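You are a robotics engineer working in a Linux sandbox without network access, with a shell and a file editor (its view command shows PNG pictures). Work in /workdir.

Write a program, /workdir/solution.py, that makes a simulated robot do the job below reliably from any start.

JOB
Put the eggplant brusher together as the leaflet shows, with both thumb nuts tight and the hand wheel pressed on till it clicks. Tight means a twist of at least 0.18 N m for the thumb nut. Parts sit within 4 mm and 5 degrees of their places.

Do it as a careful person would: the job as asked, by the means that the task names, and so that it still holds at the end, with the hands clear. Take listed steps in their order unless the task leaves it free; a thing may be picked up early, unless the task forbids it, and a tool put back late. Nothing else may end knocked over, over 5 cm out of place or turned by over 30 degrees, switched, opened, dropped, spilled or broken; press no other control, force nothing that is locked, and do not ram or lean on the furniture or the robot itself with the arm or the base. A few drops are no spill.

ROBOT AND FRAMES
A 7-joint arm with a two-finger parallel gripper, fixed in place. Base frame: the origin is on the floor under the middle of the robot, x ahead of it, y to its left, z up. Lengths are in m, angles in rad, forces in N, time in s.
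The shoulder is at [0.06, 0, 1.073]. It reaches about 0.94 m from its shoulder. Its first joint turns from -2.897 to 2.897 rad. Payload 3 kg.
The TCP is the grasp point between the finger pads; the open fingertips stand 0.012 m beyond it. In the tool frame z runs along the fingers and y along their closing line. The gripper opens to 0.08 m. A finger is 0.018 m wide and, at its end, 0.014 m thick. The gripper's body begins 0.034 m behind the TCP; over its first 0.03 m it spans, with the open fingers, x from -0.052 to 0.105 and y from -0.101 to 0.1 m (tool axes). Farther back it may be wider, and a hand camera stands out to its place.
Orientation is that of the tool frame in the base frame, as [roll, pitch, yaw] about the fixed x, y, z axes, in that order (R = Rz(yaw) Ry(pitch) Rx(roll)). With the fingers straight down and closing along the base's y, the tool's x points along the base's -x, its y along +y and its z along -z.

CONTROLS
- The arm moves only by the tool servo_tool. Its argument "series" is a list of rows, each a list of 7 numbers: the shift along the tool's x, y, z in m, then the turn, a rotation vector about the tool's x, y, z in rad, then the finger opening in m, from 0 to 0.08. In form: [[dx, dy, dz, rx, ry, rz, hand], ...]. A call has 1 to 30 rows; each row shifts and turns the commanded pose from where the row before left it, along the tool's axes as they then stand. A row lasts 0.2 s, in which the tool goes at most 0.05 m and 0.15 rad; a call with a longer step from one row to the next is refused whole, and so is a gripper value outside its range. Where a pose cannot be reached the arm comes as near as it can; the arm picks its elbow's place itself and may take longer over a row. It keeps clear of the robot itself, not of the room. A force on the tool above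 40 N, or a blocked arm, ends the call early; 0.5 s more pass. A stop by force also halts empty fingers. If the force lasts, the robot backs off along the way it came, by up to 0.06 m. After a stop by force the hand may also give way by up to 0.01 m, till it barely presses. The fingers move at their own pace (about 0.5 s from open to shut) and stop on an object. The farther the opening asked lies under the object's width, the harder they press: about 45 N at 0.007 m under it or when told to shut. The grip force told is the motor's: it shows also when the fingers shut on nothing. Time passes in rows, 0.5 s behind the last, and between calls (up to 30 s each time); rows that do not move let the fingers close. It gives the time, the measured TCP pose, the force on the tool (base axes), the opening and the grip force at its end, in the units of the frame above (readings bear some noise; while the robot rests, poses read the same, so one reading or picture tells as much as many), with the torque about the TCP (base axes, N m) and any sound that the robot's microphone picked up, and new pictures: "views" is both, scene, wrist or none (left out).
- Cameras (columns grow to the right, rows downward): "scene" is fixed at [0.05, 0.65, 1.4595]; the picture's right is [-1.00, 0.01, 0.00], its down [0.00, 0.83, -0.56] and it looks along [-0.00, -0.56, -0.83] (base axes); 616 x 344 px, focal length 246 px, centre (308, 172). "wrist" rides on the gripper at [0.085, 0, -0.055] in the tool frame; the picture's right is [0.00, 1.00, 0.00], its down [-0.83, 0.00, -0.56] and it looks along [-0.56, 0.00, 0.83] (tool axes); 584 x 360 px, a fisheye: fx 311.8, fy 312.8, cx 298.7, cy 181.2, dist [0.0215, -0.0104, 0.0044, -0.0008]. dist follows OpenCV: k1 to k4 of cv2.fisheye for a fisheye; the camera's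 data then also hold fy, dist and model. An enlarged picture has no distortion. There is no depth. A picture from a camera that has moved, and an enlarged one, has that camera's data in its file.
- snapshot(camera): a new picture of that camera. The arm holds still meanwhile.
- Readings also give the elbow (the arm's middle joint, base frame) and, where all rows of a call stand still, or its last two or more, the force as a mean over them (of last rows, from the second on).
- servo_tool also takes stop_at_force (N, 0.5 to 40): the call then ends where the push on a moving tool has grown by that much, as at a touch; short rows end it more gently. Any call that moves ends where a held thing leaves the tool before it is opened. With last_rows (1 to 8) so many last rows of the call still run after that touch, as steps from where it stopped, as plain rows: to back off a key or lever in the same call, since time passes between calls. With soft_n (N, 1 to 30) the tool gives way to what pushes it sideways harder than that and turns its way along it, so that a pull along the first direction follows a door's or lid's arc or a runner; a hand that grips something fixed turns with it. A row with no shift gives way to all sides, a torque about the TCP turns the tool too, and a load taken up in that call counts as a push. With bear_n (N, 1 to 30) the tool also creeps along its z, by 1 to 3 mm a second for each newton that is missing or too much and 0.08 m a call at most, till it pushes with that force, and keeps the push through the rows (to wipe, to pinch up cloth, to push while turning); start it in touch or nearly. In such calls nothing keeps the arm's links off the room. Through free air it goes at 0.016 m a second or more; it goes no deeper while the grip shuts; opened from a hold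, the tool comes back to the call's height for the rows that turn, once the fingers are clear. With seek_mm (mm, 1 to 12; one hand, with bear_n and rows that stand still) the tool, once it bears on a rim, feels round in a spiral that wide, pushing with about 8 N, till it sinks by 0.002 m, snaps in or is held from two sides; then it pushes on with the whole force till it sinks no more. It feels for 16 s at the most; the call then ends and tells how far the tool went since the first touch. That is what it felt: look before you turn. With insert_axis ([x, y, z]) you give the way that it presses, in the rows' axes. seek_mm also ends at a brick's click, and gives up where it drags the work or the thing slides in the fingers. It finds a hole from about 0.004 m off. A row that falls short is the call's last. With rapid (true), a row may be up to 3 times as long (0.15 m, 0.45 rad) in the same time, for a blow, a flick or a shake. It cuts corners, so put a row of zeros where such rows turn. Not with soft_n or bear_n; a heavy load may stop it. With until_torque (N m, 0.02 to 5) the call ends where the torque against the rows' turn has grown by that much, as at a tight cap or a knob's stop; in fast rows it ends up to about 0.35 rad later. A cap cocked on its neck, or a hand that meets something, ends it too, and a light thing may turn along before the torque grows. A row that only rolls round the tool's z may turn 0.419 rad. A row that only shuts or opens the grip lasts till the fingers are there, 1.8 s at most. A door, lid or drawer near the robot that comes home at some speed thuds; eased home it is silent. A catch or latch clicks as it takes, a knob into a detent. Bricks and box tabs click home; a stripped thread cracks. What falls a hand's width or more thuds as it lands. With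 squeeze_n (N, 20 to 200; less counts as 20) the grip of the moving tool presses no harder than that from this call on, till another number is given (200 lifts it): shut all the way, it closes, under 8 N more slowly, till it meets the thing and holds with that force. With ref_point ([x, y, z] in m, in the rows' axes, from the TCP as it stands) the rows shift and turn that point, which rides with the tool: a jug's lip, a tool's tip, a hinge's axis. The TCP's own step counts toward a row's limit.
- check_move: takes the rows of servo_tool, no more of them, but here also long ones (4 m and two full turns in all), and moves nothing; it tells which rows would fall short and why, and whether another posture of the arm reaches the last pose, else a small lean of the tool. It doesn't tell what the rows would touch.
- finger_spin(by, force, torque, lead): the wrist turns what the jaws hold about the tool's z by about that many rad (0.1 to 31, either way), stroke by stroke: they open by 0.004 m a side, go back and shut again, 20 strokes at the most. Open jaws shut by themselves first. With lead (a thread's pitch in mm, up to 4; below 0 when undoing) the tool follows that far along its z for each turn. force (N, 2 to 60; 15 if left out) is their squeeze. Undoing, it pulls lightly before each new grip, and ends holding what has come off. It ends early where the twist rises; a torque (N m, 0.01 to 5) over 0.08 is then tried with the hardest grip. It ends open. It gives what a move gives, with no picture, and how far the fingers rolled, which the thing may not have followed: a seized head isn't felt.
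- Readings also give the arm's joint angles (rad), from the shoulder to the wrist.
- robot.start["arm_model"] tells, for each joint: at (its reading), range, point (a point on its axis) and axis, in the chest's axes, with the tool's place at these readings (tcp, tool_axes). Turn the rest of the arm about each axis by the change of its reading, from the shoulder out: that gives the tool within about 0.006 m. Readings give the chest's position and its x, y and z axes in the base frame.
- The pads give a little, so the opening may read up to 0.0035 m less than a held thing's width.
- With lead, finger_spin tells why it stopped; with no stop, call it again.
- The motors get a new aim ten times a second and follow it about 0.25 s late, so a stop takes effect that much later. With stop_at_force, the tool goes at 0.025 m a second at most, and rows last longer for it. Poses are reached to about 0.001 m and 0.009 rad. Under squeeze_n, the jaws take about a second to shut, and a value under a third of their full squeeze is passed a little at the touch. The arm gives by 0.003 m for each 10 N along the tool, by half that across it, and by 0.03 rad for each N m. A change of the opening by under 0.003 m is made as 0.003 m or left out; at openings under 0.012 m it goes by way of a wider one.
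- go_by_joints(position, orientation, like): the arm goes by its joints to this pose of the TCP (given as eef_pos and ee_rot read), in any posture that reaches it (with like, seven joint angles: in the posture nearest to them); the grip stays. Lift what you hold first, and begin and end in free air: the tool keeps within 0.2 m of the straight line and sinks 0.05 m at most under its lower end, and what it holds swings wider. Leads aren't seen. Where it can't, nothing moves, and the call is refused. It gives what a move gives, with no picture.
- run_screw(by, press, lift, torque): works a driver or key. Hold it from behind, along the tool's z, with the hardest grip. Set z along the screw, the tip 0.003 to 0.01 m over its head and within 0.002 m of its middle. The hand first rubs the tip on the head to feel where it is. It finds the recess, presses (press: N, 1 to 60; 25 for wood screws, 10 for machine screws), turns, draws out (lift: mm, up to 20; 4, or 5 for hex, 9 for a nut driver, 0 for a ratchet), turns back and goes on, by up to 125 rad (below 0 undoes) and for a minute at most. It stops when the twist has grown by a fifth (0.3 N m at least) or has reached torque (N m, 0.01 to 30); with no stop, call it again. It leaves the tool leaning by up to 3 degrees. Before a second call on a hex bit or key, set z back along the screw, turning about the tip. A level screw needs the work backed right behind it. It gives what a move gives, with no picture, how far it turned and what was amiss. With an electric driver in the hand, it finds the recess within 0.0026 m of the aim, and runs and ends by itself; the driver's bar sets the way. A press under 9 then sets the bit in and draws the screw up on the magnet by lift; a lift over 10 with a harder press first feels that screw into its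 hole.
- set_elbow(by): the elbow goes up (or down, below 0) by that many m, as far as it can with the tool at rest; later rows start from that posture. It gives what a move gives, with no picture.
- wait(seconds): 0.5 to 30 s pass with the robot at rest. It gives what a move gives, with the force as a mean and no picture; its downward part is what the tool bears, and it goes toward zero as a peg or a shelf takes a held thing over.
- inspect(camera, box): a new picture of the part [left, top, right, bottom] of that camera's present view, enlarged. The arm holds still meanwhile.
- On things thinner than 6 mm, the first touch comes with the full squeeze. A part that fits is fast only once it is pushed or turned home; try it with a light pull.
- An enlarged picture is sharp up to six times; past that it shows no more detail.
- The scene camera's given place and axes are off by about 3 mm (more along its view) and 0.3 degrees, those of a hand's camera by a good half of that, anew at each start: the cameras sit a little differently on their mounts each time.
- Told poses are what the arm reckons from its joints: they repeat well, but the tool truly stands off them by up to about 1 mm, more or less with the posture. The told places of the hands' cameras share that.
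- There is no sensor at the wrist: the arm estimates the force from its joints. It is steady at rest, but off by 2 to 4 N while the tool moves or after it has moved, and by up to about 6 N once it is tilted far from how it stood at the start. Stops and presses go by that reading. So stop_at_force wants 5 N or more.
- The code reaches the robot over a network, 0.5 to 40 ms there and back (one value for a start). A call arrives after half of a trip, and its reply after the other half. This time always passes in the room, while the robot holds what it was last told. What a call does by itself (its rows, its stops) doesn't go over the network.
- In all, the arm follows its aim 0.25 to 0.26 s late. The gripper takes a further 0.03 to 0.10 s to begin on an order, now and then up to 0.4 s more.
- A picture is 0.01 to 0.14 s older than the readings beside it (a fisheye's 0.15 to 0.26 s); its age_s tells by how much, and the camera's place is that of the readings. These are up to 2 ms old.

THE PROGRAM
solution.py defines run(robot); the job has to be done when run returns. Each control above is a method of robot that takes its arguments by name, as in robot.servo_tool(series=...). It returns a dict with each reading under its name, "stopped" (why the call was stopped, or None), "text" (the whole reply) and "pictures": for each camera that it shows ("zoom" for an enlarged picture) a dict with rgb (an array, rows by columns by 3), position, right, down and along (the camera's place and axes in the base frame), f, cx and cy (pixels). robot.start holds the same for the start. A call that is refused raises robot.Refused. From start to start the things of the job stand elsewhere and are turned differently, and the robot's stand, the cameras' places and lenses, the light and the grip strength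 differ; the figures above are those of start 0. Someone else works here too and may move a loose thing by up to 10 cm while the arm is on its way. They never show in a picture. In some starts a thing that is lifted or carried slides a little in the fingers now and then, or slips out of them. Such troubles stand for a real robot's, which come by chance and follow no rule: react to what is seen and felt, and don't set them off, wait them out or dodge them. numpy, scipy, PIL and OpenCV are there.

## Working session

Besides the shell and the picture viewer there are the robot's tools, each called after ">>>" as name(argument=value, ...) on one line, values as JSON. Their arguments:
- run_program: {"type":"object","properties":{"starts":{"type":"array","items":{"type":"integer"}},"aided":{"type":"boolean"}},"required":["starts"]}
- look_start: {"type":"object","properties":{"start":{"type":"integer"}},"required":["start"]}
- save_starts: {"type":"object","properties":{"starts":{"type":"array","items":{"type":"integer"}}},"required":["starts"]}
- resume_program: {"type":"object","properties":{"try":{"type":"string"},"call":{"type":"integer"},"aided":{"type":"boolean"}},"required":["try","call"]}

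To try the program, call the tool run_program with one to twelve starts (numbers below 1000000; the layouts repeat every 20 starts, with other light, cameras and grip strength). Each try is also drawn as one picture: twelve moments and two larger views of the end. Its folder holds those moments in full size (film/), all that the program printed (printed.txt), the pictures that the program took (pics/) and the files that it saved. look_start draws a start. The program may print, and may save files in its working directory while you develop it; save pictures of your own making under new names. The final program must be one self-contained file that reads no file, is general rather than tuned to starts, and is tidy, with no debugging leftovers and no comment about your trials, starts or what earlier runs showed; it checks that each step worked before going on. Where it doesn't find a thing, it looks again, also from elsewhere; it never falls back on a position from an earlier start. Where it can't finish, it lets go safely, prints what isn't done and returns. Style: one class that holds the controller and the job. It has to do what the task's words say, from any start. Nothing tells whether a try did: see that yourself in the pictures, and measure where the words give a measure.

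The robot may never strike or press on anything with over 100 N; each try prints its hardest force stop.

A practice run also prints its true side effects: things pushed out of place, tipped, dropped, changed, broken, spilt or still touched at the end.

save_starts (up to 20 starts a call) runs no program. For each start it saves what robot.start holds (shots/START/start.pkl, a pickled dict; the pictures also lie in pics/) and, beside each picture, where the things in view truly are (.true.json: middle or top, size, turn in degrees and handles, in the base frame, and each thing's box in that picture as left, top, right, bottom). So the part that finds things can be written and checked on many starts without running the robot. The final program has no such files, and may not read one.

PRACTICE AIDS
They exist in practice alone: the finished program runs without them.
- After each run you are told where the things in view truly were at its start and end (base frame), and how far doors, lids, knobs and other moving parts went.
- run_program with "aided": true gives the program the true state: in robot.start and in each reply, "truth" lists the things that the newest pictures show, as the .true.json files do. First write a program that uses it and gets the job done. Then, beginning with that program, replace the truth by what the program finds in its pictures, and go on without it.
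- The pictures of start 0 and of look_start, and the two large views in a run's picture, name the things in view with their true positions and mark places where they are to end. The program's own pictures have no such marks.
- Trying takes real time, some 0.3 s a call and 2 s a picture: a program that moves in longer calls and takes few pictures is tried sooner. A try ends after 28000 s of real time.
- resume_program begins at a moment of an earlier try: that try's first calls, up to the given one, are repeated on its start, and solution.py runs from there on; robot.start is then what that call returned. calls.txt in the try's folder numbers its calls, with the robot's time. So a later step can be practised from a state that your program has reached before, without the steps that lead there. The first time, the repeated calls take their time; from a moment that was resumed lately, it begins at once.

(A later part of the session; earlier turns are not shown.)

```bash
cd /workdir && cat dev/c_vision.py
```

```text
# ---------------------------------------------------------------- vision

FOUND = 0.52  # the score from which a fit counts as the thing
FREE = (15, 15, 15, 20, 20, 20)  # spreads of a fit: mm along, degrees about x, y, z
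LOOSE = (8, 8, 6, 15, 15, 10)
LEVEL = (8, 8, 0.5, 0.1, 0.1, 5)
KNOWN = (2, 2, 1, 2, 2, 2)
STANDING = (2, 2, 0.1, 0.05, 0.05, 1)


def white_balance(rgb):
    """Channel gains that give the blue bench its standard colour; None if too little of it shows."""
    pixels = cv2.blur(rgb, (5, 5))[::3, ::3].reshape(-1, 3).astype(np.float32) + 1
    bright = pixels[pixels.min(1) >= np.percentile(pixels.min(1), 80)]
    r, g, b = (pixels / np.median(bright, 0)).T
    blue = (b > 1.2 * r) & (b < 1.9 * r) & (g > 1.08 * r) & (b > g) & (b > 0.25)
    return np.float32([0.375, 0.46, 0.53]) / np.median(pixels[blue], 0) if blue.mean() > 0.03 else None


def colour_masks(rgb, gains):
    balanced = cv2.GaussianBlur(rgb.astype(np.float32), (0, 0), 1.0) * gains
    h, s, v = cv2.split(cv2.cvtColor(balanced, cv2.COLOR_RGB2HSV))
    printed = np.uint8(((h > 85) & (h < 130) | (h > 245) & (h < 310)) & (s > 0.25))
    cv2.drawContours(printed, cv2.findContours(printed, cv2.RETR_EXTERNAL, cv2.CHAIN_APPROX_SIMPLE)[0], -1, 1, -1)
    yellow = (h > 37) & (h < 85) & ((s > 0.42) | (s > 0.2) & (v > 0.85))
    dark = (v < 0.7) & (s < 0.12) | (v < 0.42) & (s < 0.17) | (v < 0.25) & (s < 0.25) | (v < 0.15) & (s < 0.45)
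    return {
        "green": (h > 130) & (h < 180) & (s > 0.25),
        "yellow": yellow,
        "brass": yellow | (h < 120) & (s > 0.72) & (printed == 0),  # it mirrors what stands beside it
        "orange": (h > 20) & (h < 37) & (s > 0.6),
        "red": ((h < 12) | (h > 340)) & (s > 0.3) | (h < 20) & (s > 0.55),
        "wood": (h > 15) & (h < 42) & (s > 0.22) & (s < 0.62),
        "dark": cv2.morphologyEx(np.uint8(dark), cv2.MORPH_OPEN, np.ones((5, 5), np.uint8)) > 0,
        "white": (s < 0.17) & (v > 0.25),
        "bench": (h > 185) & (h < 230) & (s > 0.18) & (v > 0.22),
        "print": printed > 0,
        "any": v >= 0,
    }


def make_view(picture, gains, mount, near):
    """A pinhole picture with its camera; mount corrects the camera's told pose, near are the hand's blocks."""
    axes = np.array([picture["right"], picture["down"], picture["along"]]).T
    told = pose(picture["position"], turn(turn_vector(axes)))
    rgb = picture["rgb"]
    return Bag(told=told, T=told @ mount, f=picture["f"], centre=np.array([picture["cx"], picture["cy"]]) - 0.5,
               rgb=rgb, tone=cv2.GaussianBlur(np.sqrt(rgb.astype(np.float32) + 4), (0, 0), 0.8),
               masks=colour_masks(rgb, gains), shape=rgb.shape[:2], near=near, field=np.ones(rgb.shape[:2], bool))


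def project(view, points):
    q = (points - view.T[:3, 3]) @ view.T[:3, :3]
    return view.centre + view.f * q[..., :2] / np.maximum(q[..., 2:], 5 * MM)


def on_level(view, pixels, height):
    """Where the rays of the pixels meet a level plane."""
    flat = (np.asarray(pixels) - view.centre) / view.f
    rays = np.concatenate([flat, np.ones_like(flat[..., :1])], -1) @ view.T[:3, :3].T
    return view.T[:3, 3] + rays * (height - view.T[2, 3]) / np.minimum(rays[..., 2:], -0.05)


def in_picture(view, pixels, margin=0):
    return ((pixels >= margin) & (pixels <= np.array(view.shape[::-1]) - 1 - margin)).all(-1)


def pixels_per_m(view, point):
    return view.f / max((point - view.T[:3, 3]) @ view.T[:3, 2], 0.03)


def has_colour(views, colour, points):
    """Which points show the colour in one of the views."""
    found = np.zeros(points.shape[:-1], bool)
    for view in views:
        pixels = project(view, points)
        inside = in_picture(view, pixels)
        u, v = np.round(pixels[inside]).astype(int).T
        found[inside] |= view.masks[colour][v, u]
    return found


def paint(shape, outlines):
    """A mask of the convex hulls of some sets of pixels."""
    mask = np.zeros(shape, np.uint8)
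    for pixels in outlines:
        cv2.fillConvexPoly(mask, cv2.convexHull(np.int32(np.clip(pixels, -4000, 4000) * 8)), 1, shift=3)
    return mask > 0


def pieces(kind):
    """A kind of thing and the parts seated on it, each with its pose."""
    return [(kind, np.eye(4))] + kind.load


def outlines(view, kind, T):
    return [project(view, apply(T @ at, solid.corners)) for piece, at in pieces(kind) for solid in piece.painted]


def evidence(view, kind, others, floor):
    """Where a view shows the kind's colour and no other thing claims it, and where it plainly doesn't."""
    corners = block_corners(gather([(view.near, np.eye(4))] + [(t.kind.blocks, t.T) for t in others]))
    ahead = ((corners - view.T[:3, 3]) @ view.T[:3, 2]).min(1) > 5 * MM
    covered = paint(view.shape, project(view, corners[ahead & (corners[..., 2].max(1) > floor)]))
    coloured = np.any([view.masks[piece.colour] for piece, _ in pieces(kind)], 0)
    own = coloured & ~paint(view.shape, project(view, block_corners(view.near)))
    for colour in {t.kind.colour for t in others}:
        own &= ~(view.masks[colour] & paint(view.shape, [o for t in others if t.kind.colour == colour
                                                         for o in outlines(view, t.kind, t.T)]))
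    return own, ~coloured & ~covered


def stamp(view, kind, T, scale):
    """The outline of a thing, filled, and a band round it, at a scale of the picture; with their corner pixel."""
    pixels = [(o + 0.5) * scale - 0.5 for o in outlines(view, kind, T)]
    band = max(2, int(round(4 * MM * scale * pixels_per_m(view, T[:3, 3]))))
    corner = np.floor(np.vstack(pixels).min(0)).astype(int) - band - 1
    size = np.minimum(np.ceil(np.vstack(pixels).max(0)).astype(int) + band + 2 - corner, 400)
    inside = paint(tuple(size[::-1]), [p - corner for p in pixels]).astype(np.float32)
    rim = cv2.dilate(inside, np.ones((2 * band + 1,) * 2, np.uint8)) - inside
    return inside / max(inside.sum(), 1), rim / max(rim.sum(), 1), corner


def shrink(view, kind, others, level):
    """The evidence of a view, scaled down to what the kind's size calls for."""
    across = kind.size * pixels_per_m(view, on_level(view, view.centre, level))
    side = int(np.clip((45 + 150 * kind.size) / across, 0.1, 1) * view.shape[1])
    scale = side / view.shape[1]
    size = (side, int(round(view.shape[0] * scale)))
    own, lacking = (cv2.resize(m.astype(np.float32), size, interpolation=cv2.INTER_AREA)
                    for m in evidence(view, kind, others, level + 10 * MM))
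    return Bag(view=view, scale=scale, own=own, lacking=lacking, whole=np.ones_like(own))


def window(image, corner, shape):
    return cv2.warpAffine(image, np.float32([[1, 0, -corner[0]], [0, 1, -corner[1]]]), shape[::-1],
                          flags=cv2.INTER_NEAREST)


def agreement(maps, kind, T):
    """How well the colour fills the thing's outline and stops there (up to 1), and how much of it shows."""
    total = seen = 0.0
    for m in maps:
        if (apply(T, kind.middle) - m.view.T[:3, 3]) @ m.view.T[:3, 2] < 0.03:
            continue
        inside, rim, corner = stamp(m.view, kind, T, m.scale)
        own, lacking = window(m.own, corner, inside.shape), window(m.lacking, corner, inside.shape)
        shown = ((own + lacking) * inside).sum()
        spill = (own * rim).sum() / max((window(m.whole, corner, rim.shape) * rim).sum(), 0.05)
        total += ((own - lacking) * inside).sum() - shown * spill
        seen += shown
    return total / max(seen, 0.7), seen


def resting(kind, R, point, level):
    """The pose of a thing that lies on a level with its middle over a point."""
    T = pose((0, 0, 0), R)
    return shifted(T, [*(point - R @ kind.middle)[:2], level - apply(T, kind.corners)[:, 2].min()])


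def best_overlap(m, kind, R, point, level, radius):
    """Slides the outline of a thing that lies turned by R over a view, round a point; the best (score, pose)."""
    T = resting(kind, R, point, level)
    reach = int(radius * pixels_per_m(m.view, point) * m.scale) + 2
    inside, rim, corner = stamp(m.view, kind, T, m.scale)
    own, lacking = (window(image, corner - reach, tuple(np.add(inside.shape, 2 * reach))) for image in (m.own, m.lacking))
    score = cv2.matchTemplate(own - lacking, inside, cv2.TM_CCORR) - cv2.matchTemplate(own, rim, cv2.TM_CCORR)
    _, value, _, at = cv2.minMaxLoc(score)
    middle = apply(T, kind.middle)
    pixel = project(m.view, middle) + (np.array(at) - reach) / m.scale
    return value + favour(kind, T), shifted(T, on_level(m.view, pixel, middle[2]) - middle)


def likely_poses(m, kind, point, level):
    """Distinct poses round a point whose outlines suit a view."""
    found = sorted((best_overlap(m, kind, angles(z=yaw) @ rest, point, level, kind.size / 2) for rest in kind.rests
                    for yaw in range(0, 1 if kind.axis is not None and abs(rest[2, kind.axis]) > 0.9 else kind.yaws, 18)),
                   key=lambda f: -f[0])
    chosen = []
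    for value, T in found:
        if len(chosen) < 8 and value > max(found[0][0] - 0.25, 0) and all(attitude_gap(kind, T, c) > 40 for c in chosen):
            chosen.append(max((best_overlap(m, kind, angles(z=yaw) @ T[:3, :3], apply(T, kind.middle), level, kind.size / 10)
                               for yaw in (-8, -4, 0, 4, 8)), key=lambda f: f[0])[1])
    return chosen


def favour(kind, T):
    """A thing most likely lies its usual way."""
    return 0.05 * (T[2, 2] > 0.95 or kind.axis == 0 and abs(T[2, 0]) < 0.2)


def attitude_gap(kind, A, B):
    """The angle in degrees between two poses of a thing; a round thing's own spin doesn't count."""
    if kind.axis is None:
        return np.degrees(norm(turn_vector(A[:3, :3].T @ B[:3, :3])))
    return np.degrees(np.arccos(np.clip(A[:3, kind.axis] @ B[:3, kind.axis], -1, 1)))


def visible_edges(view, kind, T, around):
    eye = apply(inv(T), view.T[:3, 3])
    toward = unit(eye - kind.points)
    a, b = (toward * kind.first).sum(1), (toward * kind.second).sum(1)
    points = apply(T, kind.points)
    index = np.flatnonzero(np.where(kind.sharp, np.maximum(a, b) > 0.02, a * b < 0)
                           & in_picture(view, project(view, points), 4))
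    index = index[~behind_solids(kind.solids, kind.points[index], eye)]
    screens = gather([(view.near, np.eye(4))] + around + [(carried.blocks, T @ at) for carried, at in kind.load])
    return index[~behind_blocks(screens, points[index], view.T[:3, 3])]


def match_edges(view, kind, T, index, reach):
    """For edge points of the model: the offset in pixels to the edge in the picture, its worth and its slope."""
    points = apply(T, kind.points[index])
    pixels = project(view, points)
    along = unit(project(view, points + kind.tangents[index] @ T[:3, :3].T * MM) - pixels)
    across = np.c_[-along[:, 1], along[:, 0]]
    steps = np.arange(-int(reach) - 4, int(reach) + 5)
    line = np.float32(pixels[:, None] + steps[:, None] * across[:, None])
    tones = sum(cv2.remap(view.tone, line + np.float32(side * along[:, None]), None, cv2.INTER_LINEAR,
                          borderMode=cv2.BORDER_REPLICATE) for side in (-1.5, 0, 1.5)) / 3
    own = cv2.remap(view.masks[kind.colour].view(np.uint8), line, None, cv2.INTER_NEAREST)
    slope = norm(tones[:, 2:] - tones[:, :-2], axis=2)
    before, here, after = slope[:, :-2], slope[:, 1:-1], slope[:, 2:]
    worth = np.where(cv2.dilate(own, np.ones((1, 7), np.uint8))[:, 2:-2] | kind.bare[index, None], 1.0, 0.3)
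    peaks = ((here >= before) & (here > after)) * worth * np.minimum(here, 1.5)
    peaks *= np.exp(-0.5 * (steps[2:-2] / reach) ** 2)
    best = np.arange(len(points)), peaks.argmax(1)
    before, here, after = before[best], here[best], after[best]
    offset = steps[2:-2][best[1]] + np.clip(0.5 * (before - after) / np.minimum(before - 2 * here + after, -1e-6), -0.5, 0.5)
    q = (points - view.T[:3, 3]) @ view.T[:3, :3]
    gradient = (np.c_[across, -(across * q[:, :2]).sum(1) / q[:, 2]] * view.f / q[:, 2:]) @ view.T[:3, :3].T
    return points, offset, (peaks[best] > 0) * worth[best] * np.clip((here - 0.15) / 0.5, 0, 1), gradient


def fit_edges(views, kind, T, pivot, spread, around, reaches=(5, 3.5, 2.5, 1.5, 1, 0.6, 0.4), mount=None):
    """Moves a pose till the model's edges lie on those of the views; gives it with the share that do.

    spread: how far it may plausibly shift (mm) along and turn (degrees) about the axes of pivot.
    reaches: how far (mm) to look for an edge in each round. With a mount, that is fitted too, in place.
    """
    sigma = np.r_[np.array(spread[:3]) * MM, np.radians(spread[3:]), [] if mount is None else [3 * MM] * 3 + [0.004] * 3]
    x, local, quality = np.zeros(len(sigma)), inv(pivot) @ T, 0.0
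    for count, reach in enumerate(reaches):
        if count % 3 == 0:
            shown = [(v, i) for v in views for i in [visible_edges(v, kind, T, around)] if len(i) > 5]
        if not shown:
            break
        rows = []
        for view, index in shown:
            pixels = float(np.clip(reach * MM * pixels_per_m(view, T[:3, 3]), 2, 30))
            points, offset, worth, g = match_edges(view, kind, T, index, pixels)
            A, C = pivot[:3, :3], view.T[:3, :3]
            rows.append(np.c_[offset, worth, np.full(len(g), pixels), g @ A,
                              np.cross(points - apply(pivot, x[:3]), g) @ A,
                              -g @ C, -np.cross(points - view.T[:3, 3], g) @ C])
        rows = np.vstack(rows)
        offset, worth, pixels, J = rows[:, 0], rows[:, 1], rows[:, 2], rows[:, 3:3 + len(x)]
        step = np.zeros(len(x))
        for share in (1, 2, 3, 3):
            w = worth / (1 + ((offset - J @ step) * share / pixels) ** 2) ** 2 / 4
            step = np.linalg.solve(J.T @ (J * w[:, None]) + np.diag(sigma ** -2), J.T @ (w * offset) - x / sigma ** 2)
        x += step
        T = pivot @ pose(x[:3], turn(x[3:6])) @ local
        quality = float(np.mean(worth * (np.abs(offset - J @ step) < np.maximum(pixels * 0.75, 1.2))))
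        if mount is not None:
            mount[:] = mount @ pose(step[6:9], turn(step[9:]))
            for view in views:
                view.T = view.told @ mount
    return unspun(kind, T, pivot @ local), quality


def unspun(kind, T, like):
    """A round thing's pose without the spin about its own axis that it has against another pose."""
    if kind.axis is None:
        return T
    old, new = like[:3, kind.axis], T[:3, kind.axis]
    return pose(T[:3, 3], turn(unit(np.cross(old, new)) * np.radians(attitude_gap(kind, like, T))) @ like[:3, :3])


def edge_support(views, kind, T, around):
    """Edges of the model that the views show, less those that they lack."""
    total = 0.0
    for view, (piece, at) in product(views, pieces(kind)):
        index = visible_edges(view, piece, T @ at, around)
        if len(index):
            reach = max(2.0, 0.8 * MM * pixels_per_m(view, T[:3, 3]))
            _, offset, worth, _ = match_edges(view, piece, T @ at, index, reach)
            total += (worth * (np.abs(offset) < reach) - 0.4).sum()
    return total


def has_room(kind, T, others):
    """Whether a thing can be at a pose without cutting into another; holders are drawn too coarsely to tell."""
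    solid = [(t.kind.blocks, t.T) for t in others if t.kind.colour not in ("wood", "any")]
    return not solid or kind.colour == "wood" or clearance(T[None], kind.blocks, gather(solid))[0] > -0.005


def measure(views, maps, kind, T, others, spread):
    """Fits a lying thing near a pose; the score joins the agreement of its outline and of its edges."""
    around = [(t.kind.blocks, t.T) for t in others]
    T, quality = fit_edges(views, kind, T, pose(apply(T, kind.middle)), spread, around)
    filled, seen = agreement(maps, kind, T)
    return Bag(T=T, score=(filled + quality) / 2 + favour(kind, T), filled=filled, quality=quality, seen=seen,
               denied=seen > 0.3 and filled * max(0.7 / seen, 1) + 2 * quality < 0.65)


def colour_patches(m, kind, level):
    """Where a view shows most of the kind's colour on the bench, as (amount, map, point)."""
    width = max(3, int(0.6 * kind.size * m.scale * pixels_per_m(m.view, on_level(m.view, m.view.centre, level))))
    own = m.own * cv2.resize(np.float32(m.view.field), m.own.shape[::-1])
    amount = cv2.blur(own, (width, width), borderType=cv2.BORDER_CONSTANT)
    for _ in range(3):
        _, value, _, at = cv2.minMaxLoc(amount)
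        cv2.circle(amount, at, int(1.3 * width), 0, -1)
        if value > 0.04:
            yield value, m, on_level(m.view, np.array(at) / m.scale, level + kind.height / 2)


def merit(fit, kind, others):
    return fit.score + 0.1 * min(fit.seen, 1.5) - 0.3 * (not has_room(kind, fit.T, others))


def jostle(views, maps, kind, best, others, rounds):
    """Improves a poor fit by trying poses all round it, for a thing may have come to rest at any slant."""
    chance = np.random.default_rng(0)
    for _ in range(rounds):
        if best.quality > 0.78 and merit(best, kind, others) > 0.8:
            break
        middle, scale = apply(best.T, kind.middle), chance.uniform(0.3, 1)
        trials = [pose(middle + chance.normal(0, 0.1 * scale * kind.size, 3), turn(chance.normal(0, 0.35 * scale, 3)))
                  @ shifted(best.T, -middle) for _ in range(6)]
        fit = measure(views, maps, kind, max(trials, key=lambda T: agreement(maps, kind, T)[0]), others, FREE)
        best = max(best, fit, key=lambda f: merit(f, kind, others))
    return best


def detect(views, kind, others, level, spread, heights=(0,), guess=None, rounds=0):
    """Searches the views for a thing of a kind, anywhere or near a guess of its pose; the best find, if any."""
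    def promise(T):
        filled, seen = agreement(maps, kind, T)
        return filled + favour(kind, T) + 0.1 * min(seen, 1.5)

    maps = [shrink(v, kind, others, level) for v in views]
    patches = sorted((p for m in maps for p in colour_patches(m, kind, level)), key=lambda p: -p[0])
    tried, starts = [], []
    for _, m, point in patches:
        if guess is not None and norm((point - apply(guess, kind.middle))[:2]) > 0.03 + kind.size / 2:
            continue
        if len(tried) == 6 or sum(norm(point - p) < kind.size / 2 for p in tried) > 1:
            continue
        tried.append(point)
        for T in likely_poses(m, kind, point, level):
            u, v = np.clip(project(m.view, apply(T, kind.middle)), 0, np.array(m.view.shape[::-1]) - 1).astype(int)
            if m.view.field[v, u]:
                ray = m.view.T[:3, 3] - apply(T, kind.middle)
                starts.append(max(((promise(S) - 0.5 * abs(h), S) for h in heights
                                   for S in [shifted(T, ray * h / ray[2])]), key=lambda s: s[0]))
    starts.sort(key=lambda s: -s[0])
    starts = [T for value, T in starts[:6] if value > max(starts[0][0] - 0.2, 0.15)] + [guess] * (guess is not None)
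    if not starts:
        return None
    best = max((measure(views, maps, kind, T, others, spread) for T in starts), key=lambda f: merit(f, kind, others))
    best = jostle(views, maps, kind, best, others, rounds)
    if kind.twin is not None:
        around = [(t.kind.blocks, t.T) for t in others]
        if edge_support(views, kind, best.T @ kind.twin, around) > edge_support(views, kind, best.T, around):
            best = measure(views, maps, kind, best.T @ kind.twin, others, spread)
    return best if best.score > FOUND and best.seen > 0.3 and has_room(kind, best.T, others) else None


def bench_points(view, level):
    """Where a view shows the blue bench top."""
    v, u = np.nonzero(cv2.erode(np.uint8(view.masks["bench"]), np.ones((7, 7), np.uint8))[::2, ::2])
    return on_level(view, np.c_[u, v] * 2.0, level)[:, :2]


def find_leaflet(views, centre, back):
    """The pose of the leaflet's lower edge: a white strip with bench before it, behind the centre."""
    best = 0, None
    for skew in np.arange(-12, 12.1, 1.5):
        R = angles(z=skew) @ np.c_[np.cross(back, UP), back, UP]
        x, y = np.meshgrid(np.arange(-0.5, 0.5, 0.005), np.arange(0.05, 0.4, 0.002))
        points = centre + np.dstack([x, y, 0 * x]) @ R.T
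        edge = has_colour(views, "bench", points)[:-3] & has_colour(views, "white", points)[3:]
        _, value, _, (i, j) = cv2.minMaxLoc(cv2.blur(np.float32(edge), (85, 3), borderType=cv2.BORDER_CONSTANT))
        if value > best[0]:
            best = value, pose(points[j + 2, i], R)
    return best[1] if best[0] > 0.25 else None
```

```bash
cd /workdir && sed -n 1,480p dev/d_job.py
```

```text
# ---------------------------------------------------------------- the controller and the job

USUAL_BENCH = 0.74  # only where the search begins; the height is then measured
TRAVEL = 0.15  # the hand and its load cross the bench this high
ELBOW_BEND = 0.74  # the elbow is never asked to stretch straighter than this
TRIES = 6
PITCH = 1.0  # mm, of the studs
TWIST = 0.3  # N m, safely above what counts as tight
FRAME_DRAG = 0.095  # the radius at which the bench's friction acts on the frame


class Setback(Exception):
    """A step went wrong in a way that a new look and another try may mend."""


class Assembler:
    def __init__(self, robot):
        self.robot = robot
        self.state = robot.start
        self.aim = self.tool
        self.opening = min(self.state["finger_gap"], 0.08)
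        self.arm = robot.start["arm_model"]
        self.chest = np.array(robot.start["chest position"])
        self.shoulder = self.chest + self.arm["point"][1]
        self.lens = robot.start["pictures"]["wrist"]
        axes = np.array([self.lens["right"], self.lens["down"], self.lens["along"]]).T
        self.camera = inv(self.tool) @ pose(self.lens["position"], turn(turn_vector(axes)))
        self.facing = np.degrees(np.arctan2(*(self.tool[:3, 3] - self.shoulder)[1::-1]))
        self.mount = np.eye(4)
        self.gains = None
        self.bench = USUAL_BENCH
        self.centre = None
        self.outline = None
        self.things = [Bag(name=name, kind=PARTS[name], T=None, seat=None, home=None, dropped=False, trail=[])
                       for name in KIT]
        self.frame, self.guard, self.board = self.things[:3]
        self.frame.kind = frame_part()
        self.leaflet = Bag(name="leaflet", kind=LEAFLET, T=None)
        self.fixtures = []
        self.overview = []
        self.tries = 0
        self.held = None
        self.hold = None
        self.clicked = False

    # ------------------------------------------------------------ moving the arm

    @property
    def tool(self):
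        return pose(self.state["eef_pos"], Rotation.from_euler("xyz", self.state["ee_rot"]).as_matrix())

    def call(self, control, **arguments):
        self.state = getattr(self.robot, control)(**arguments)
        self.clicked |= any(sound in str(self.state.get("heard")) for sound in ("snap", "click"))
        if self.held and self.state["finger_gap"] < self.hold.gap - min(0.004, 0.6 * self.hold.gap):
            self.aim = self.tool
            self.lose_hold()
        return self.state["stopped"]

    def lose_hold(self):
        thing, self.held = self.held, None
        thing.T, thing.dropped = None, True
        raise Setback(f"the {thing.name} slipped out of the fingers")

    def follow(self, targets, step=0.04, **options):
        """Moves the tool straight from pose to pose; tells why it stopped, if it did."""
        path = []
        for start, target in zip([self.aim, *targets], targets):
            way, swing = target[:3, 3] - start[:3, 3], turn_vector(start[:3, :3].T @ target[:3, :3])
            count = int(max(norm(way) / step, norm(swing) / 0.13)) + 1
            path += [blend(start, target, (i + 1) / count) for i in range(count)]
        for first in range(0, len(path), 30):
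            rows = []
            for T in path[first:first + 30]:
                change = inv(self.aim) @ T
                row = np.round(np.r_[change[:3, 3], turn_vector(change[:3, :3])], 4)
                self.aim = self.aim @ pose(row[:3], turn(row[3:]))
                rows.append(row.tolist() + [self.opening])
            stopped = self.call("servo_tool", series=rows, **options)
            if stopped or "bear_n" in options:
                self.aim = self.tool
            if stopped:
                return stopped
        return None

    def glide(self, target, **options):
        """Moves the tool straight to a pose; tells whether it got there without a stop."""
        start = self.aim
        stopped = self.follow([target], **options)
        if stopped and "row's line" in stopped:
            way = target[:3, 3] - start[:3, 3]
            self.aim = blend(start, target, (self.tool[:3, 3] - start[:3, 3]) @ way / max(way @ way, 1e-9))
        return not stopped

    def move(self, target, **options):
        if not self.glide(target, **options):
            raise Setback("the hand was stopped on its way")
        if norm(self.tool[:3, 3] - target[:3, 3]) > 0.012:
            self.aim = self.tool
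            raise Setback("the hand fell short of its aim")

    def creep(self, target):
        """A move close to things, which ends at a touch."""
        self.move(target, step=0.005, stop_at_force=9)

    def settle(self):
        """Lets the arm come to rest in free air; if it stands off its aim, the next move makes up for that."""
        self.call("wait", seconds=0.5)
        if norm(self.tool[:3, 3] - self.aim[:3, 3]) > 0.8 * MM:
            self.aim = pose(self.tool[:3, 3], self.aim[:3, :3])
        if norm(turn_vector(self.tool[:3, :3].T @ self.aim[:3, :3])) > 0.012:
            self.aim = pose(self.aim[:3, 3], self.tool[:3, :3])

    def set_opening(self, opening):
        self.opening = float(np.clip(opening, 0, 0.08))
        self.call("servo_tool", series=[[0, 0, 0, 0, 0, 0, self.opening]] * 2)

    def raised(self, poses):
        """The poses lifted till the hand and its load are at the travelling height."""
        body = [(hand(0.08), np.eye(4))] + ([(self.held.kind.blocks, self.hold.T)] if self.held else [])
        lowest = (poses[..., 2, :3] @ block_corners(gather(body)).reshape(-1, 3).T).min(-1) + poses[..., 2, 3]
        return shifted(poses, np.maximum(self.bench + TRAVEL - lowest, 0)[..., None] * UP)

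    def rise(self):
        above = self.raised(self.aim)
        if above[2, 3] > self.aim[2, 3] + 0.003:
            self.move(above)

    def travel(self, target):
        """Up, across by the joints, and down to a pose."""
        self.rise()
        above = self.raised(target)
        joints, _ = self.postures(above[None])
        try:
            stopped = self.call("go_by_joints", position=above[:3, 3].tolist(), like=joints[0].tolist(),
                                orientation=Rotation.from_matrix(above[:3, :3]).as_euler("xyz").tolist())
            self.aim = self.tool
        except self.robot.Refused:
            stopped = not self.glide(above)
        if stopped:
            raise Setback("the arm was stopped on its way across")
        if above[2, 3] > target[2, 3] + 0.002:
            self.move(target)

    def carry(self, target):
        """Takes the held thing straight across till it hovers over a pose, no higher than the things below call for."""
        joints, goal = np.array(self.state["joint angles"]), self.postures(target[None])[0][0]
        way = target[:3, 3] - self.aim[:3, 3]
        shares = np.linspace(0, 1, 3 + int(max(norm(way) / 0.015, np.abs(goal - joints).max() / 0.12)))[:, None]
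        path = self.kinematics(joints + shares * (goal - joints))[0]
        path[:, :3, 3] = self.aim[:3, 3] + shares * (way + 0.025 * UP)
        path[0], path[-1] = self.aim, shifted(target, 0.025 * UP)
        around = self.obstacles(path[:, :3, 3])
        lifts = np.zeros(len(path))
        for lift in np.arange(0, 0.2, 0.01):
            poses = shifted(path, lift * UP)
            lifts[(clearance(poses, hand(self.hold.gap), around) < 0.012)
                  | (clearance(poses @ self.hold.T, self.held.kind.blocks, around) < 0.012)] = lift + 0.01
        lifts = np.minimum(np.maximum.accumulate(np.r_[lifts[1:], 0].clip(lifts)),
                           np.maximum.accumulate(np.r_[0, lifts[:-1]].clip(lifts)[::-1])[::-1])
        path = shifted(path, lifts[:, None] * UP)
        if not self.reaches(path).all() or self.follow(path):
            self.travel(path[-1])

    def kinematics(self, joints):
        """Tool poses for rows of joint angles, with the joints' axes and points."""
        T = np.tile(pose(self.chest), (len(joints), 1, 1))
        axes, points = [], []
        for i in range(7):
            axis, point = unit(np.array(self.arm["axis"][i])), np.array(self.arm["point"][i])
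            axes.append(T[:, :3, :3] @ axis)
            points.append(T[:, :3, :3] @ point + T[:, :3, 3])
            step = np.tile(np.eye(4), (len(joints), 1, 1))
            step[:, :3, :3] = turn((joints[:, i, None] - self.arm["at"][i]) * axis)
            step[:, :3, 3] = point - step[:, :3, :3] @ point
            T = T @ step
        return T @ pose(self.arm["tcp"], np.array(self.arm["tool_axes"]).T), np.stack(axes, 1), np.stack(points, 1)

    def postures(self, poses):
        """Joint angles with the elbow up for some poses, and which of the poses they reach."""
        low, high = (np.array(self.arm["range"]) + (0.1, -0.1)).T
        low[3] = ELBOW_BEND
        wrist = poses[:, :3, 3] - 0.2 * poses[:, :3, 2] - self.shoulder
        joints = np.tile([0.0, 0.3, 0.0, 1.8, 0.0, 1.0, 0.0], (len(poses), 1))
        joints[:, 0] = np.arctan2(wrist[:, 1], wrist[:, 0])
        middle = (low[6] + high[6]) / 2
        heading = np.arctan2(-poses[:, 0, 1], poses[:, 1, 1])
        joints[:, 6] = (joints[:, 0] - heading - middle + np.pi) % (2 * np.pi) - np.pi + middle
        for _ in range(30):
            T, axes, points = self.kinematics(joints)
            error = np.c_[poses[:, :3, 3] - T[:, :3, 3], 0.3 * turn_vector(poses[:, :3, :3] @ T[:, :3, :3].swapaxes(1, 2))]
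            J = np.concatenate([np.cross(axes, T[:, None, :3, 3] - points), 0.3 * axes], 2)
            pull = J @ error[..., None]
            stuck = (joints <= low) & (pull[..., 0] < 0) | (joints >= high) & (pull[..., 0] > 0)
            damping = np.array([1, 1, 100, 1, 1, 1, 1]) * 1e-4 + stuck
            step = np.linalg.solve(J @ J.swapaxes(1, 2) + damping[:, None] * np.eye(7), pull)[..., 0]
            joints = np.clip(joints + step / np.maximum(np.abs(step).max(1, keepdims=True) / 0.4, 1), low, high)
        return joints, (norm(error, axis=1) < MM) & (points[:, 5, 2] > self.bench + 0.17)

    def reaches(self, *paths):
        """For stacks of poses of equal length: where all of them can be reached."""
        return self.postures(np.concatenate(paths))[1].reshape(len(paths), -1).all(0)

    # ------------------------------------------------------------ what stands where

    def others(self, *but):
        """The things whose places are known, with the seated ones where the frame now has them."""
        for thing in self.things:
            if thing.seat:
                thing.T = None if self.frame.T is None else self.frame.T @ thing.home
        return [t for t in self.things + self.fixtures + [self.leaflet]
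                if t.T is not None and t is not self.held and not any(t is b for b in but)]

    def carried(self, thing):
        """A thing, with the parts that are seated on it."""
        return [thing] + [t for t in self.things if t.seat and thing is self.frame]

    def beside(self, thing):
        return self.others(*self.carried(thing))

    def obstacles(self, near, *but):
        """The bench and the blocks within the hand's sweep of some points."""
        around = gather([(blocks([(-2000, 2000, -2000, 2000, -100, 0)]), pose(self.bench * UP))]
                        + [(t.kind.blocks, t.T) for t in self.others(*but)])
        close = norm(around.centres[:, None] - np.atleast_2d(near), axis=2).min(1) - norm(around.halves, axis=1) < 0.25
        return Bag(centres=around.centres[close], halves=around.halves[close], axes=around.axes[close])

    def picture(self, point, half):
        """An enlarged picture from where the hand is, reaching about half a width round a point."""
        self.settle()
        x, y, z = apply(inv(self.tool @ self.camera), point)
        pixel = self.lens["f"] * np.arctan2(np.hypot(x, y), z) * unit(np.array([x, y])) + (self.lens["cx"], self.lens["cy"])
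        size = np.array(self.lens["rgb"].shape[1::-1])
        side = np.clip(self.lens["f"] * np.arctan2(half, norm([x, y, z])), 25, size[1] / 2)
        pixel = np.clip(pixel, side, size - side)
        reply = self.robot.inspect(camera="wrist", box=[int(v) for v in np.r_[pixel - side, pixel + side]])
        picture = reply["pictures"]["zoom"]
        if self.gains is None:
            self.gains = white_balance(picture["rgb"])
        if self.gains is None:
            return None
        view = make_view(picture, self.gains, self.mount, gather([(blocks(fingers(self.state["finger_gap"])), self.tool)]))
        self.mark_field(view)
        return view

    def mark_field(self, view):
        """Marks the part of a view where loose things can be: the bench before the leaflet."""
        if self.outline is not None:
            pixels = np.stack(np.meshgrid(np.arange(0, view.shape[1], 4), np.arange(0, view.shape[0], 4)), -1)
            field = self.on_bench(on_level(view, pixels, self.bench + 0.01), -0.01)
            view.field = cv2.resize(np.uint8(field), view.shape[::-1]) > 0
        if self.leaflet.T is not None:
            view.field &= ~paint(view.shape, outlines(view, LEAFLET, self.leaflet.T))

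    def on_bench(self, points, margin):
        sides = unit(np.roll(self.outline, -1, 0) - self.outline)
        inward = np.c_[-sides[:, 1], sides[:, 0]]
        return (points[..., :2] @ inward.T - (self.outline * inward).sum(1)).min(-1) > margin

    def viewpoints(self, points, distance, elevation, count, but=(), start=0):
        """Tool poses that see some points well and from different sides; start turns the first one (degrees)."""
        centre = points.mean(0)
        outward = np.degrees(np.arctan2(*(centre - self.shoulder)[1::-1]))
        options = np.array(list(product(range(-180, 180, 15), (0, 9, -9, 18, -18))), float)
        poses = []
        for heading, steeper in options:
            R = angles(z=outward + heading) @ angles(y=min(elevation + steeper, 88) + 90) @ angles(z=90)
            poses.append(pose(centre - distance * R[:, 2], R @ angles(x=-5)) @ inv(self.camera))
        poses = np.array(poses)
        around = self.obstacles(centre + 0.1 * UP, *but)
        fine = self.reaches(poses, self.raised(poses)) & (clearance(poses, hand(0.08), around) > 0.025)
        if not fine.any():
            return []
        options, poses = options[fine], poses[fine]
        hidden = [behind_blocks(around, points, (T @ self.camera)[:3, 3]).mean() for T in poses]
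        cost = 150 * np.array(hidden) + np.abs(options[:, 1])
        apart = np.abs((options[:, 0] - start - 75 * self.tries + 180) % 360 - 180)
        chosen = [np.argmin(cost + 0.2 * apart)]
        while len(chosen) < count:
            apart = np.abs((options[:, :1] - options[chosen, 0] + 180) % 360 - 180).min(1)
            chosen.append(np.argmin(cost + np.maximum(100 - apart, 0) + 0.1 * np.abs(options[:, 0])))
        return poses[sorted(set(chosen), key=lambda i: options[i, 0])]

    def look(self, points, half, distance, elevation, count=1, **choice):
        points = np.atleast_2d(points)
        views = []
        for T in self.viewpoints(points, distance, elevation, count, **choice):
            self.travel(T)
            views.append(self.picture(points.mean(0), half))
        return [v for v in views if v]

    def remeasure(self, thing, views, spread):
        others = self.beside(thing)
        maps = [shrink(v, thing.kind, others, apply(thing.T, thing.kind.corners)[:, 2].min()) for v in views]
        return measure(views, maps, thing.kind, thing.T, others, spread)

    def search(self, thing, views, heights, guess=None):
        """Looks for a thing in the views, at some heights over the bench; it is then known, or not."""
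        flat = thing.name in ("frame", "board", "packet")
        find = detect(views, thing.kind, self.beside(thing), self.bench + (0 if flat else heights[0]),
                      LEVEL if flat else LOOSE, (0,) if flat else heights - heights[0], guess, 80 * thing.dropped)
        thing.T = find.T if find and self.on_bench(apply(find.T, thing.kind.middle), -0.01) else None
        return thing.T is not None

    def update(self, views, *but):
        """Checks the loose things that the views show; tells whether one is not where it was."""
        gone = []
        for thing in self.things:
            if thing.T is None or thing.seat or any(thing is b for b in but):
                continue
            centre = apply(thing.T, thing.kind.middle)
            if not any(in_picture(v, project(v, centre), -thing.kind.size / 4 * pixels_per_m(v, centre)) for v in views):
                continue
            fit = self.remeasure(thing, views, STANDING if thing.name in ("frame", "board") else KNOWN)
            if fit.denied:
                gone.append(thing)
            elif fit.seen > 0.4 and fit.score > FOUND:
                thing.T = fit.T
        for thing in gone:
            thing.T = None
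        return bool(gone)

    def find_frame(self):
        """Wide looks round the robot, till the frame shows with the bench round it."""
        ring = np.array([angles(z=a)[:, 0] * 0.135 for a in range(0, 360, 10)])
        for swing in (0, 40, -40, 80, -80, 120, -120):
            outward = angles(z=self.facing + swing + 13 * self.tries)[:, 0]
            self.gains = None
            views = self.look((self.shoulder + 0.62 * outward) * (1, 1, 0) + self.bench * UP, 0.42, 0.62, 68)
            self.chart(views)
            find = detect(views, self.frame.kind, [], self.bench, (20, 20, 20, 0.1, 0.1, 10))
            self.outline = self.gains = None
            if find and find.score > 0.7 and has_colour(views, "bench", apply(find.T, ring)).mean() > 0.15:
                self.frame.T = find.T
                return views
        raise Setback("the frame is not in sight")

    def calibrate(self):
        """Measures the frame, the bench's height and the camera's mount together, from views all round and a touch."""
        kind = self.frame.kind
        views = self.look(apply(self.frame.T, kind.corners), 0.16, 0.36, 61, 4, but=[self.frame])
        find = detect(views, kind, [], self.frame.T[2, 3], (10, 10, 10, 0.1, 0.1, 10), np.arange(-0.06, 0.061, 0.006))
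        if not find:
            self.frame.T = None
            raise Setback("the frame is not where it was")
        T = find.T
        for touched in (False, True):
            self.mount = np.eye(4)
            for view in views:
                view.T = view.told
            T, quality = fit_edges(views, kind, T, T, (5, 5, 0.01 if touched else 5, 0.01, 0.01, 2), [],
                                   (6, 4, 3, 2, 1.5, 1, 0.7, 0.5, 0.5), self.mount)
            self.frame.T, self.bench = T, T[2, 3]
            if quality < 0.5:
                raise Setback("the views of the frame disagree")
            if not touched:
                T = shifted(T, self.touch_wall() * UP)

    def touch_wall(self):
        """Feels for the top of a wall of the frame; how far above the seen place it is."""
        spots = np.array([self.frame.T @ drawn(x, y, 87, angles(z=z) @ DOWN)
                          for x, y, z in product((87, -87), (-52, 44), (0, 180))])
        spots = spots[self.reaches(spots, self.raised(spots))]
        spot = min(spots, key=lambda T: norm(T[:3, 3] - self.shoulder))
        self.set_opening(0)
        self.travel(shifted(spot, 0.04 * UP))
        self.creep(shifted(spot, 0.007 * UP))
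        touched = not self.glide(shifted(spot, -0.01 * UP), step=0.001, stop_at_force=6)
        above = self.tool[2, 3] - spot[2, 3]
        self.rise()
        self.set_opening(0.08)
        if not touched:
            raise Setback("the frame's wall was not felt")
        return above

    def survey(self, wanted=()):
        """Overviews of the bench; finds whatever is not known, with more views while something wanted is missing."""
        self.set_opening(0.08)
        out = unit((self.centre - self.shoulder) * (1, 1, 0))
        rounds = [[(-0.08, -0.2, 0), (-0.08, 0, 0), (-0.08, 0.22, 0)],
                  [(-0.05, -0.12, 90), (-0.05, 0.14, -90)],
                  [(-0.22, -0.3, 0), (-0.22, 0.35, 0), (0.05, -0.38, 0), (0.05, 0.42, 0)]]
        views = []
        for stops in rounds:
            for ahead, left, side in stops:
                views += self.look(self.centre + ahead * out + left * np.cross(UP, out), 0.25, 0.5, 74, start=side)
            self.chart(views)
            self.update(views)
            for thing in self.things:
                if thing.T is None and not thing.seat:
                    if self.search(thing, views, np.arange(0, 0.1 if thing.dropped else 0.021, 0.004)):
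                        self.take_note(thing, views)
            self.overview = views
            if all(t.T is not None for t in [self.frame, *wanted]):
                return
        raise Setback("not found: " + ", ".join(t.name for t in [self.frame, *wanted] if t.T is None))

    def chart(self, views):
        """Adds what the views show of the bench top to its outline."""
        points = [bench_points(v, self.bench) for v in views] + [self.outline] * (self.outline is not None)
        if sum(map(len, points)) > 2:
            self.outline = cv2.convexHull(np.float32(np.vstack(points)))[:, 0]
        for view in views:
            self.mark_field(view)

    def take_note(self, thing, views):
        """What a newly found thing tells about its surroundings."""
        if thing is self.board:
            if self.guard.T is not None and apply(inv(thing.T), self.guard.T[:3, 3])[1] < 0:
                thing.T = thing.T @ pose(R=angles(z=180))
            back = thing.T[:3, 1] * np.sign(thing.T[:3, 1] @ (thing.T[:3, 3] - self.shoulder))
            edge = find_leaflet(views, self.centre, back)
            if edge is not None:
                self.leaflet.T = edge @ pose(R=angles(x=-30))
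            for view in views:
                self.mark_field(view)
        elif thing.name == "short brush" and not self.fixtures:
            brushes = [t for t in self.things if t.name.endswith("brush") and t.T is not None]
            centre = np.mean([t.T[:3, 3] for t in brushes], 0) * (1, 1, 0) + self.bench * UP
            yaw = np.degrees(np.arctan2(thing.T[1, 0], thing.T[0, 0]))
            self.fixtures.append(Bag(name="roller rest", kind=ROLLER_REST, T=pose(centre, angles(z=yaw))))

    def locate(self, thing):
        """Measures a thing and its neighbours from two sides."""
        kind = thing.kind
        low = apply(thing.T, kind.corners)[:, 2].min() - self.bench
        self.set_opening(0.08)
        views = self.look(apply(thing.T, kind.corners), kind.size / 2 + 0.06, 0.3, 61, 2, but=[thing], start=50)
        moved = self.update(views, thing)
        if not self.search(thing, views, np.arange(max(low - 0.02, 0), max(low, 0) + 0.02, 0.002), thing.T):
            raise Setback(f"the {thing.name} is not where it was")
        level = levelled(kind, thing.T)
        if attitude_gap(kind, level, thing.T) < 3:
            thing.T = level
            thing.T = self.remeasure(thing, views, (2, 2, 1, 0.1, 0.1, 2)).T
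        if moved:
            T = thing.T
            self.survey([thing])
            if norm(thing.T[:3, 3] - T[:3, 3]) > 0.005:
                raise Setback(f"the {thing.name} has been moved")
            thing.T = T

    # ------------------------------------------------------------ choosing grips

    def room(self, poses, openings, around, ways=(np.zeros(3),)):
        """The hand's clearance at poses, backed off from them along its fingers, and shifted by other ways."""
        result = np.zeros(len(poses))
        for opening in np.unique(openings):
            some = poses[openings == opening]
            path = [shifted(some, -back * some[:, :3, 2]) for back in (0.012, 0.025)] + [shifted(some, w) for w in ways]
            result[openings == opening] = clearance(np.concatenate(path), hand(opening), around).reshape(len(path), -1).min(0)
        return result

    def pick_costs(self, thing, picks, widths):
        """What it costs to take a thing with the tool at each pose, and how far to open beyond its width."""
        here = gather([(self.obstacles(thing.T[:3, 3], thing), np.eye(4)), (thing.kind.blocks, thing.T)])
        margins = np.array([0.012, 0.008, 0.005])
        costs = np.array([crowding(self.room(picks, widths + m, here), 0.0007) for m in margins])
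        cost = costs.min(0)
        fine = np.flatnonzero(np.isfinite(cost))
        if len(fine):
            cost[fine[~self.reaches(picks[fine], self.raised(picks[fine]))]] = np.inf
        return cost, margins[costs.argmin(0)]

    def put_costs(self, thing, puts, widths, entry):
        """What it costs to set a thing down with the tool at each pose, and how far to open beyond its width."""
        there = self.obstacles(puts[:, :3, 3], thing)
        margins = np.array([0.008, 0.0036])
        costs = np.array([crowding(self.room(puts, widths + m, there, (0 * entry, entry)), -0.0008) for m in margins])
        costs = costs / 2 + [[0], [3]]
        cost = costs.min(0)
        fine = np.flatnonzero(np.isfinite(cost))
        if len(fine):
            cost[fine[~self.reaches(puts[fine], shifted(puts[fine], entry), self.raised(puts[fine]))]] = np.inf
        return cost, margins[costs.argmin(0)]

    def plan(self, thing, goals, extra, entry, slant=MOST_LEAN):
        """The best grip and goal for a thing, which enters its goal from goal + entry; a held thing keeps its grip."""
        kind = thing.kind
```

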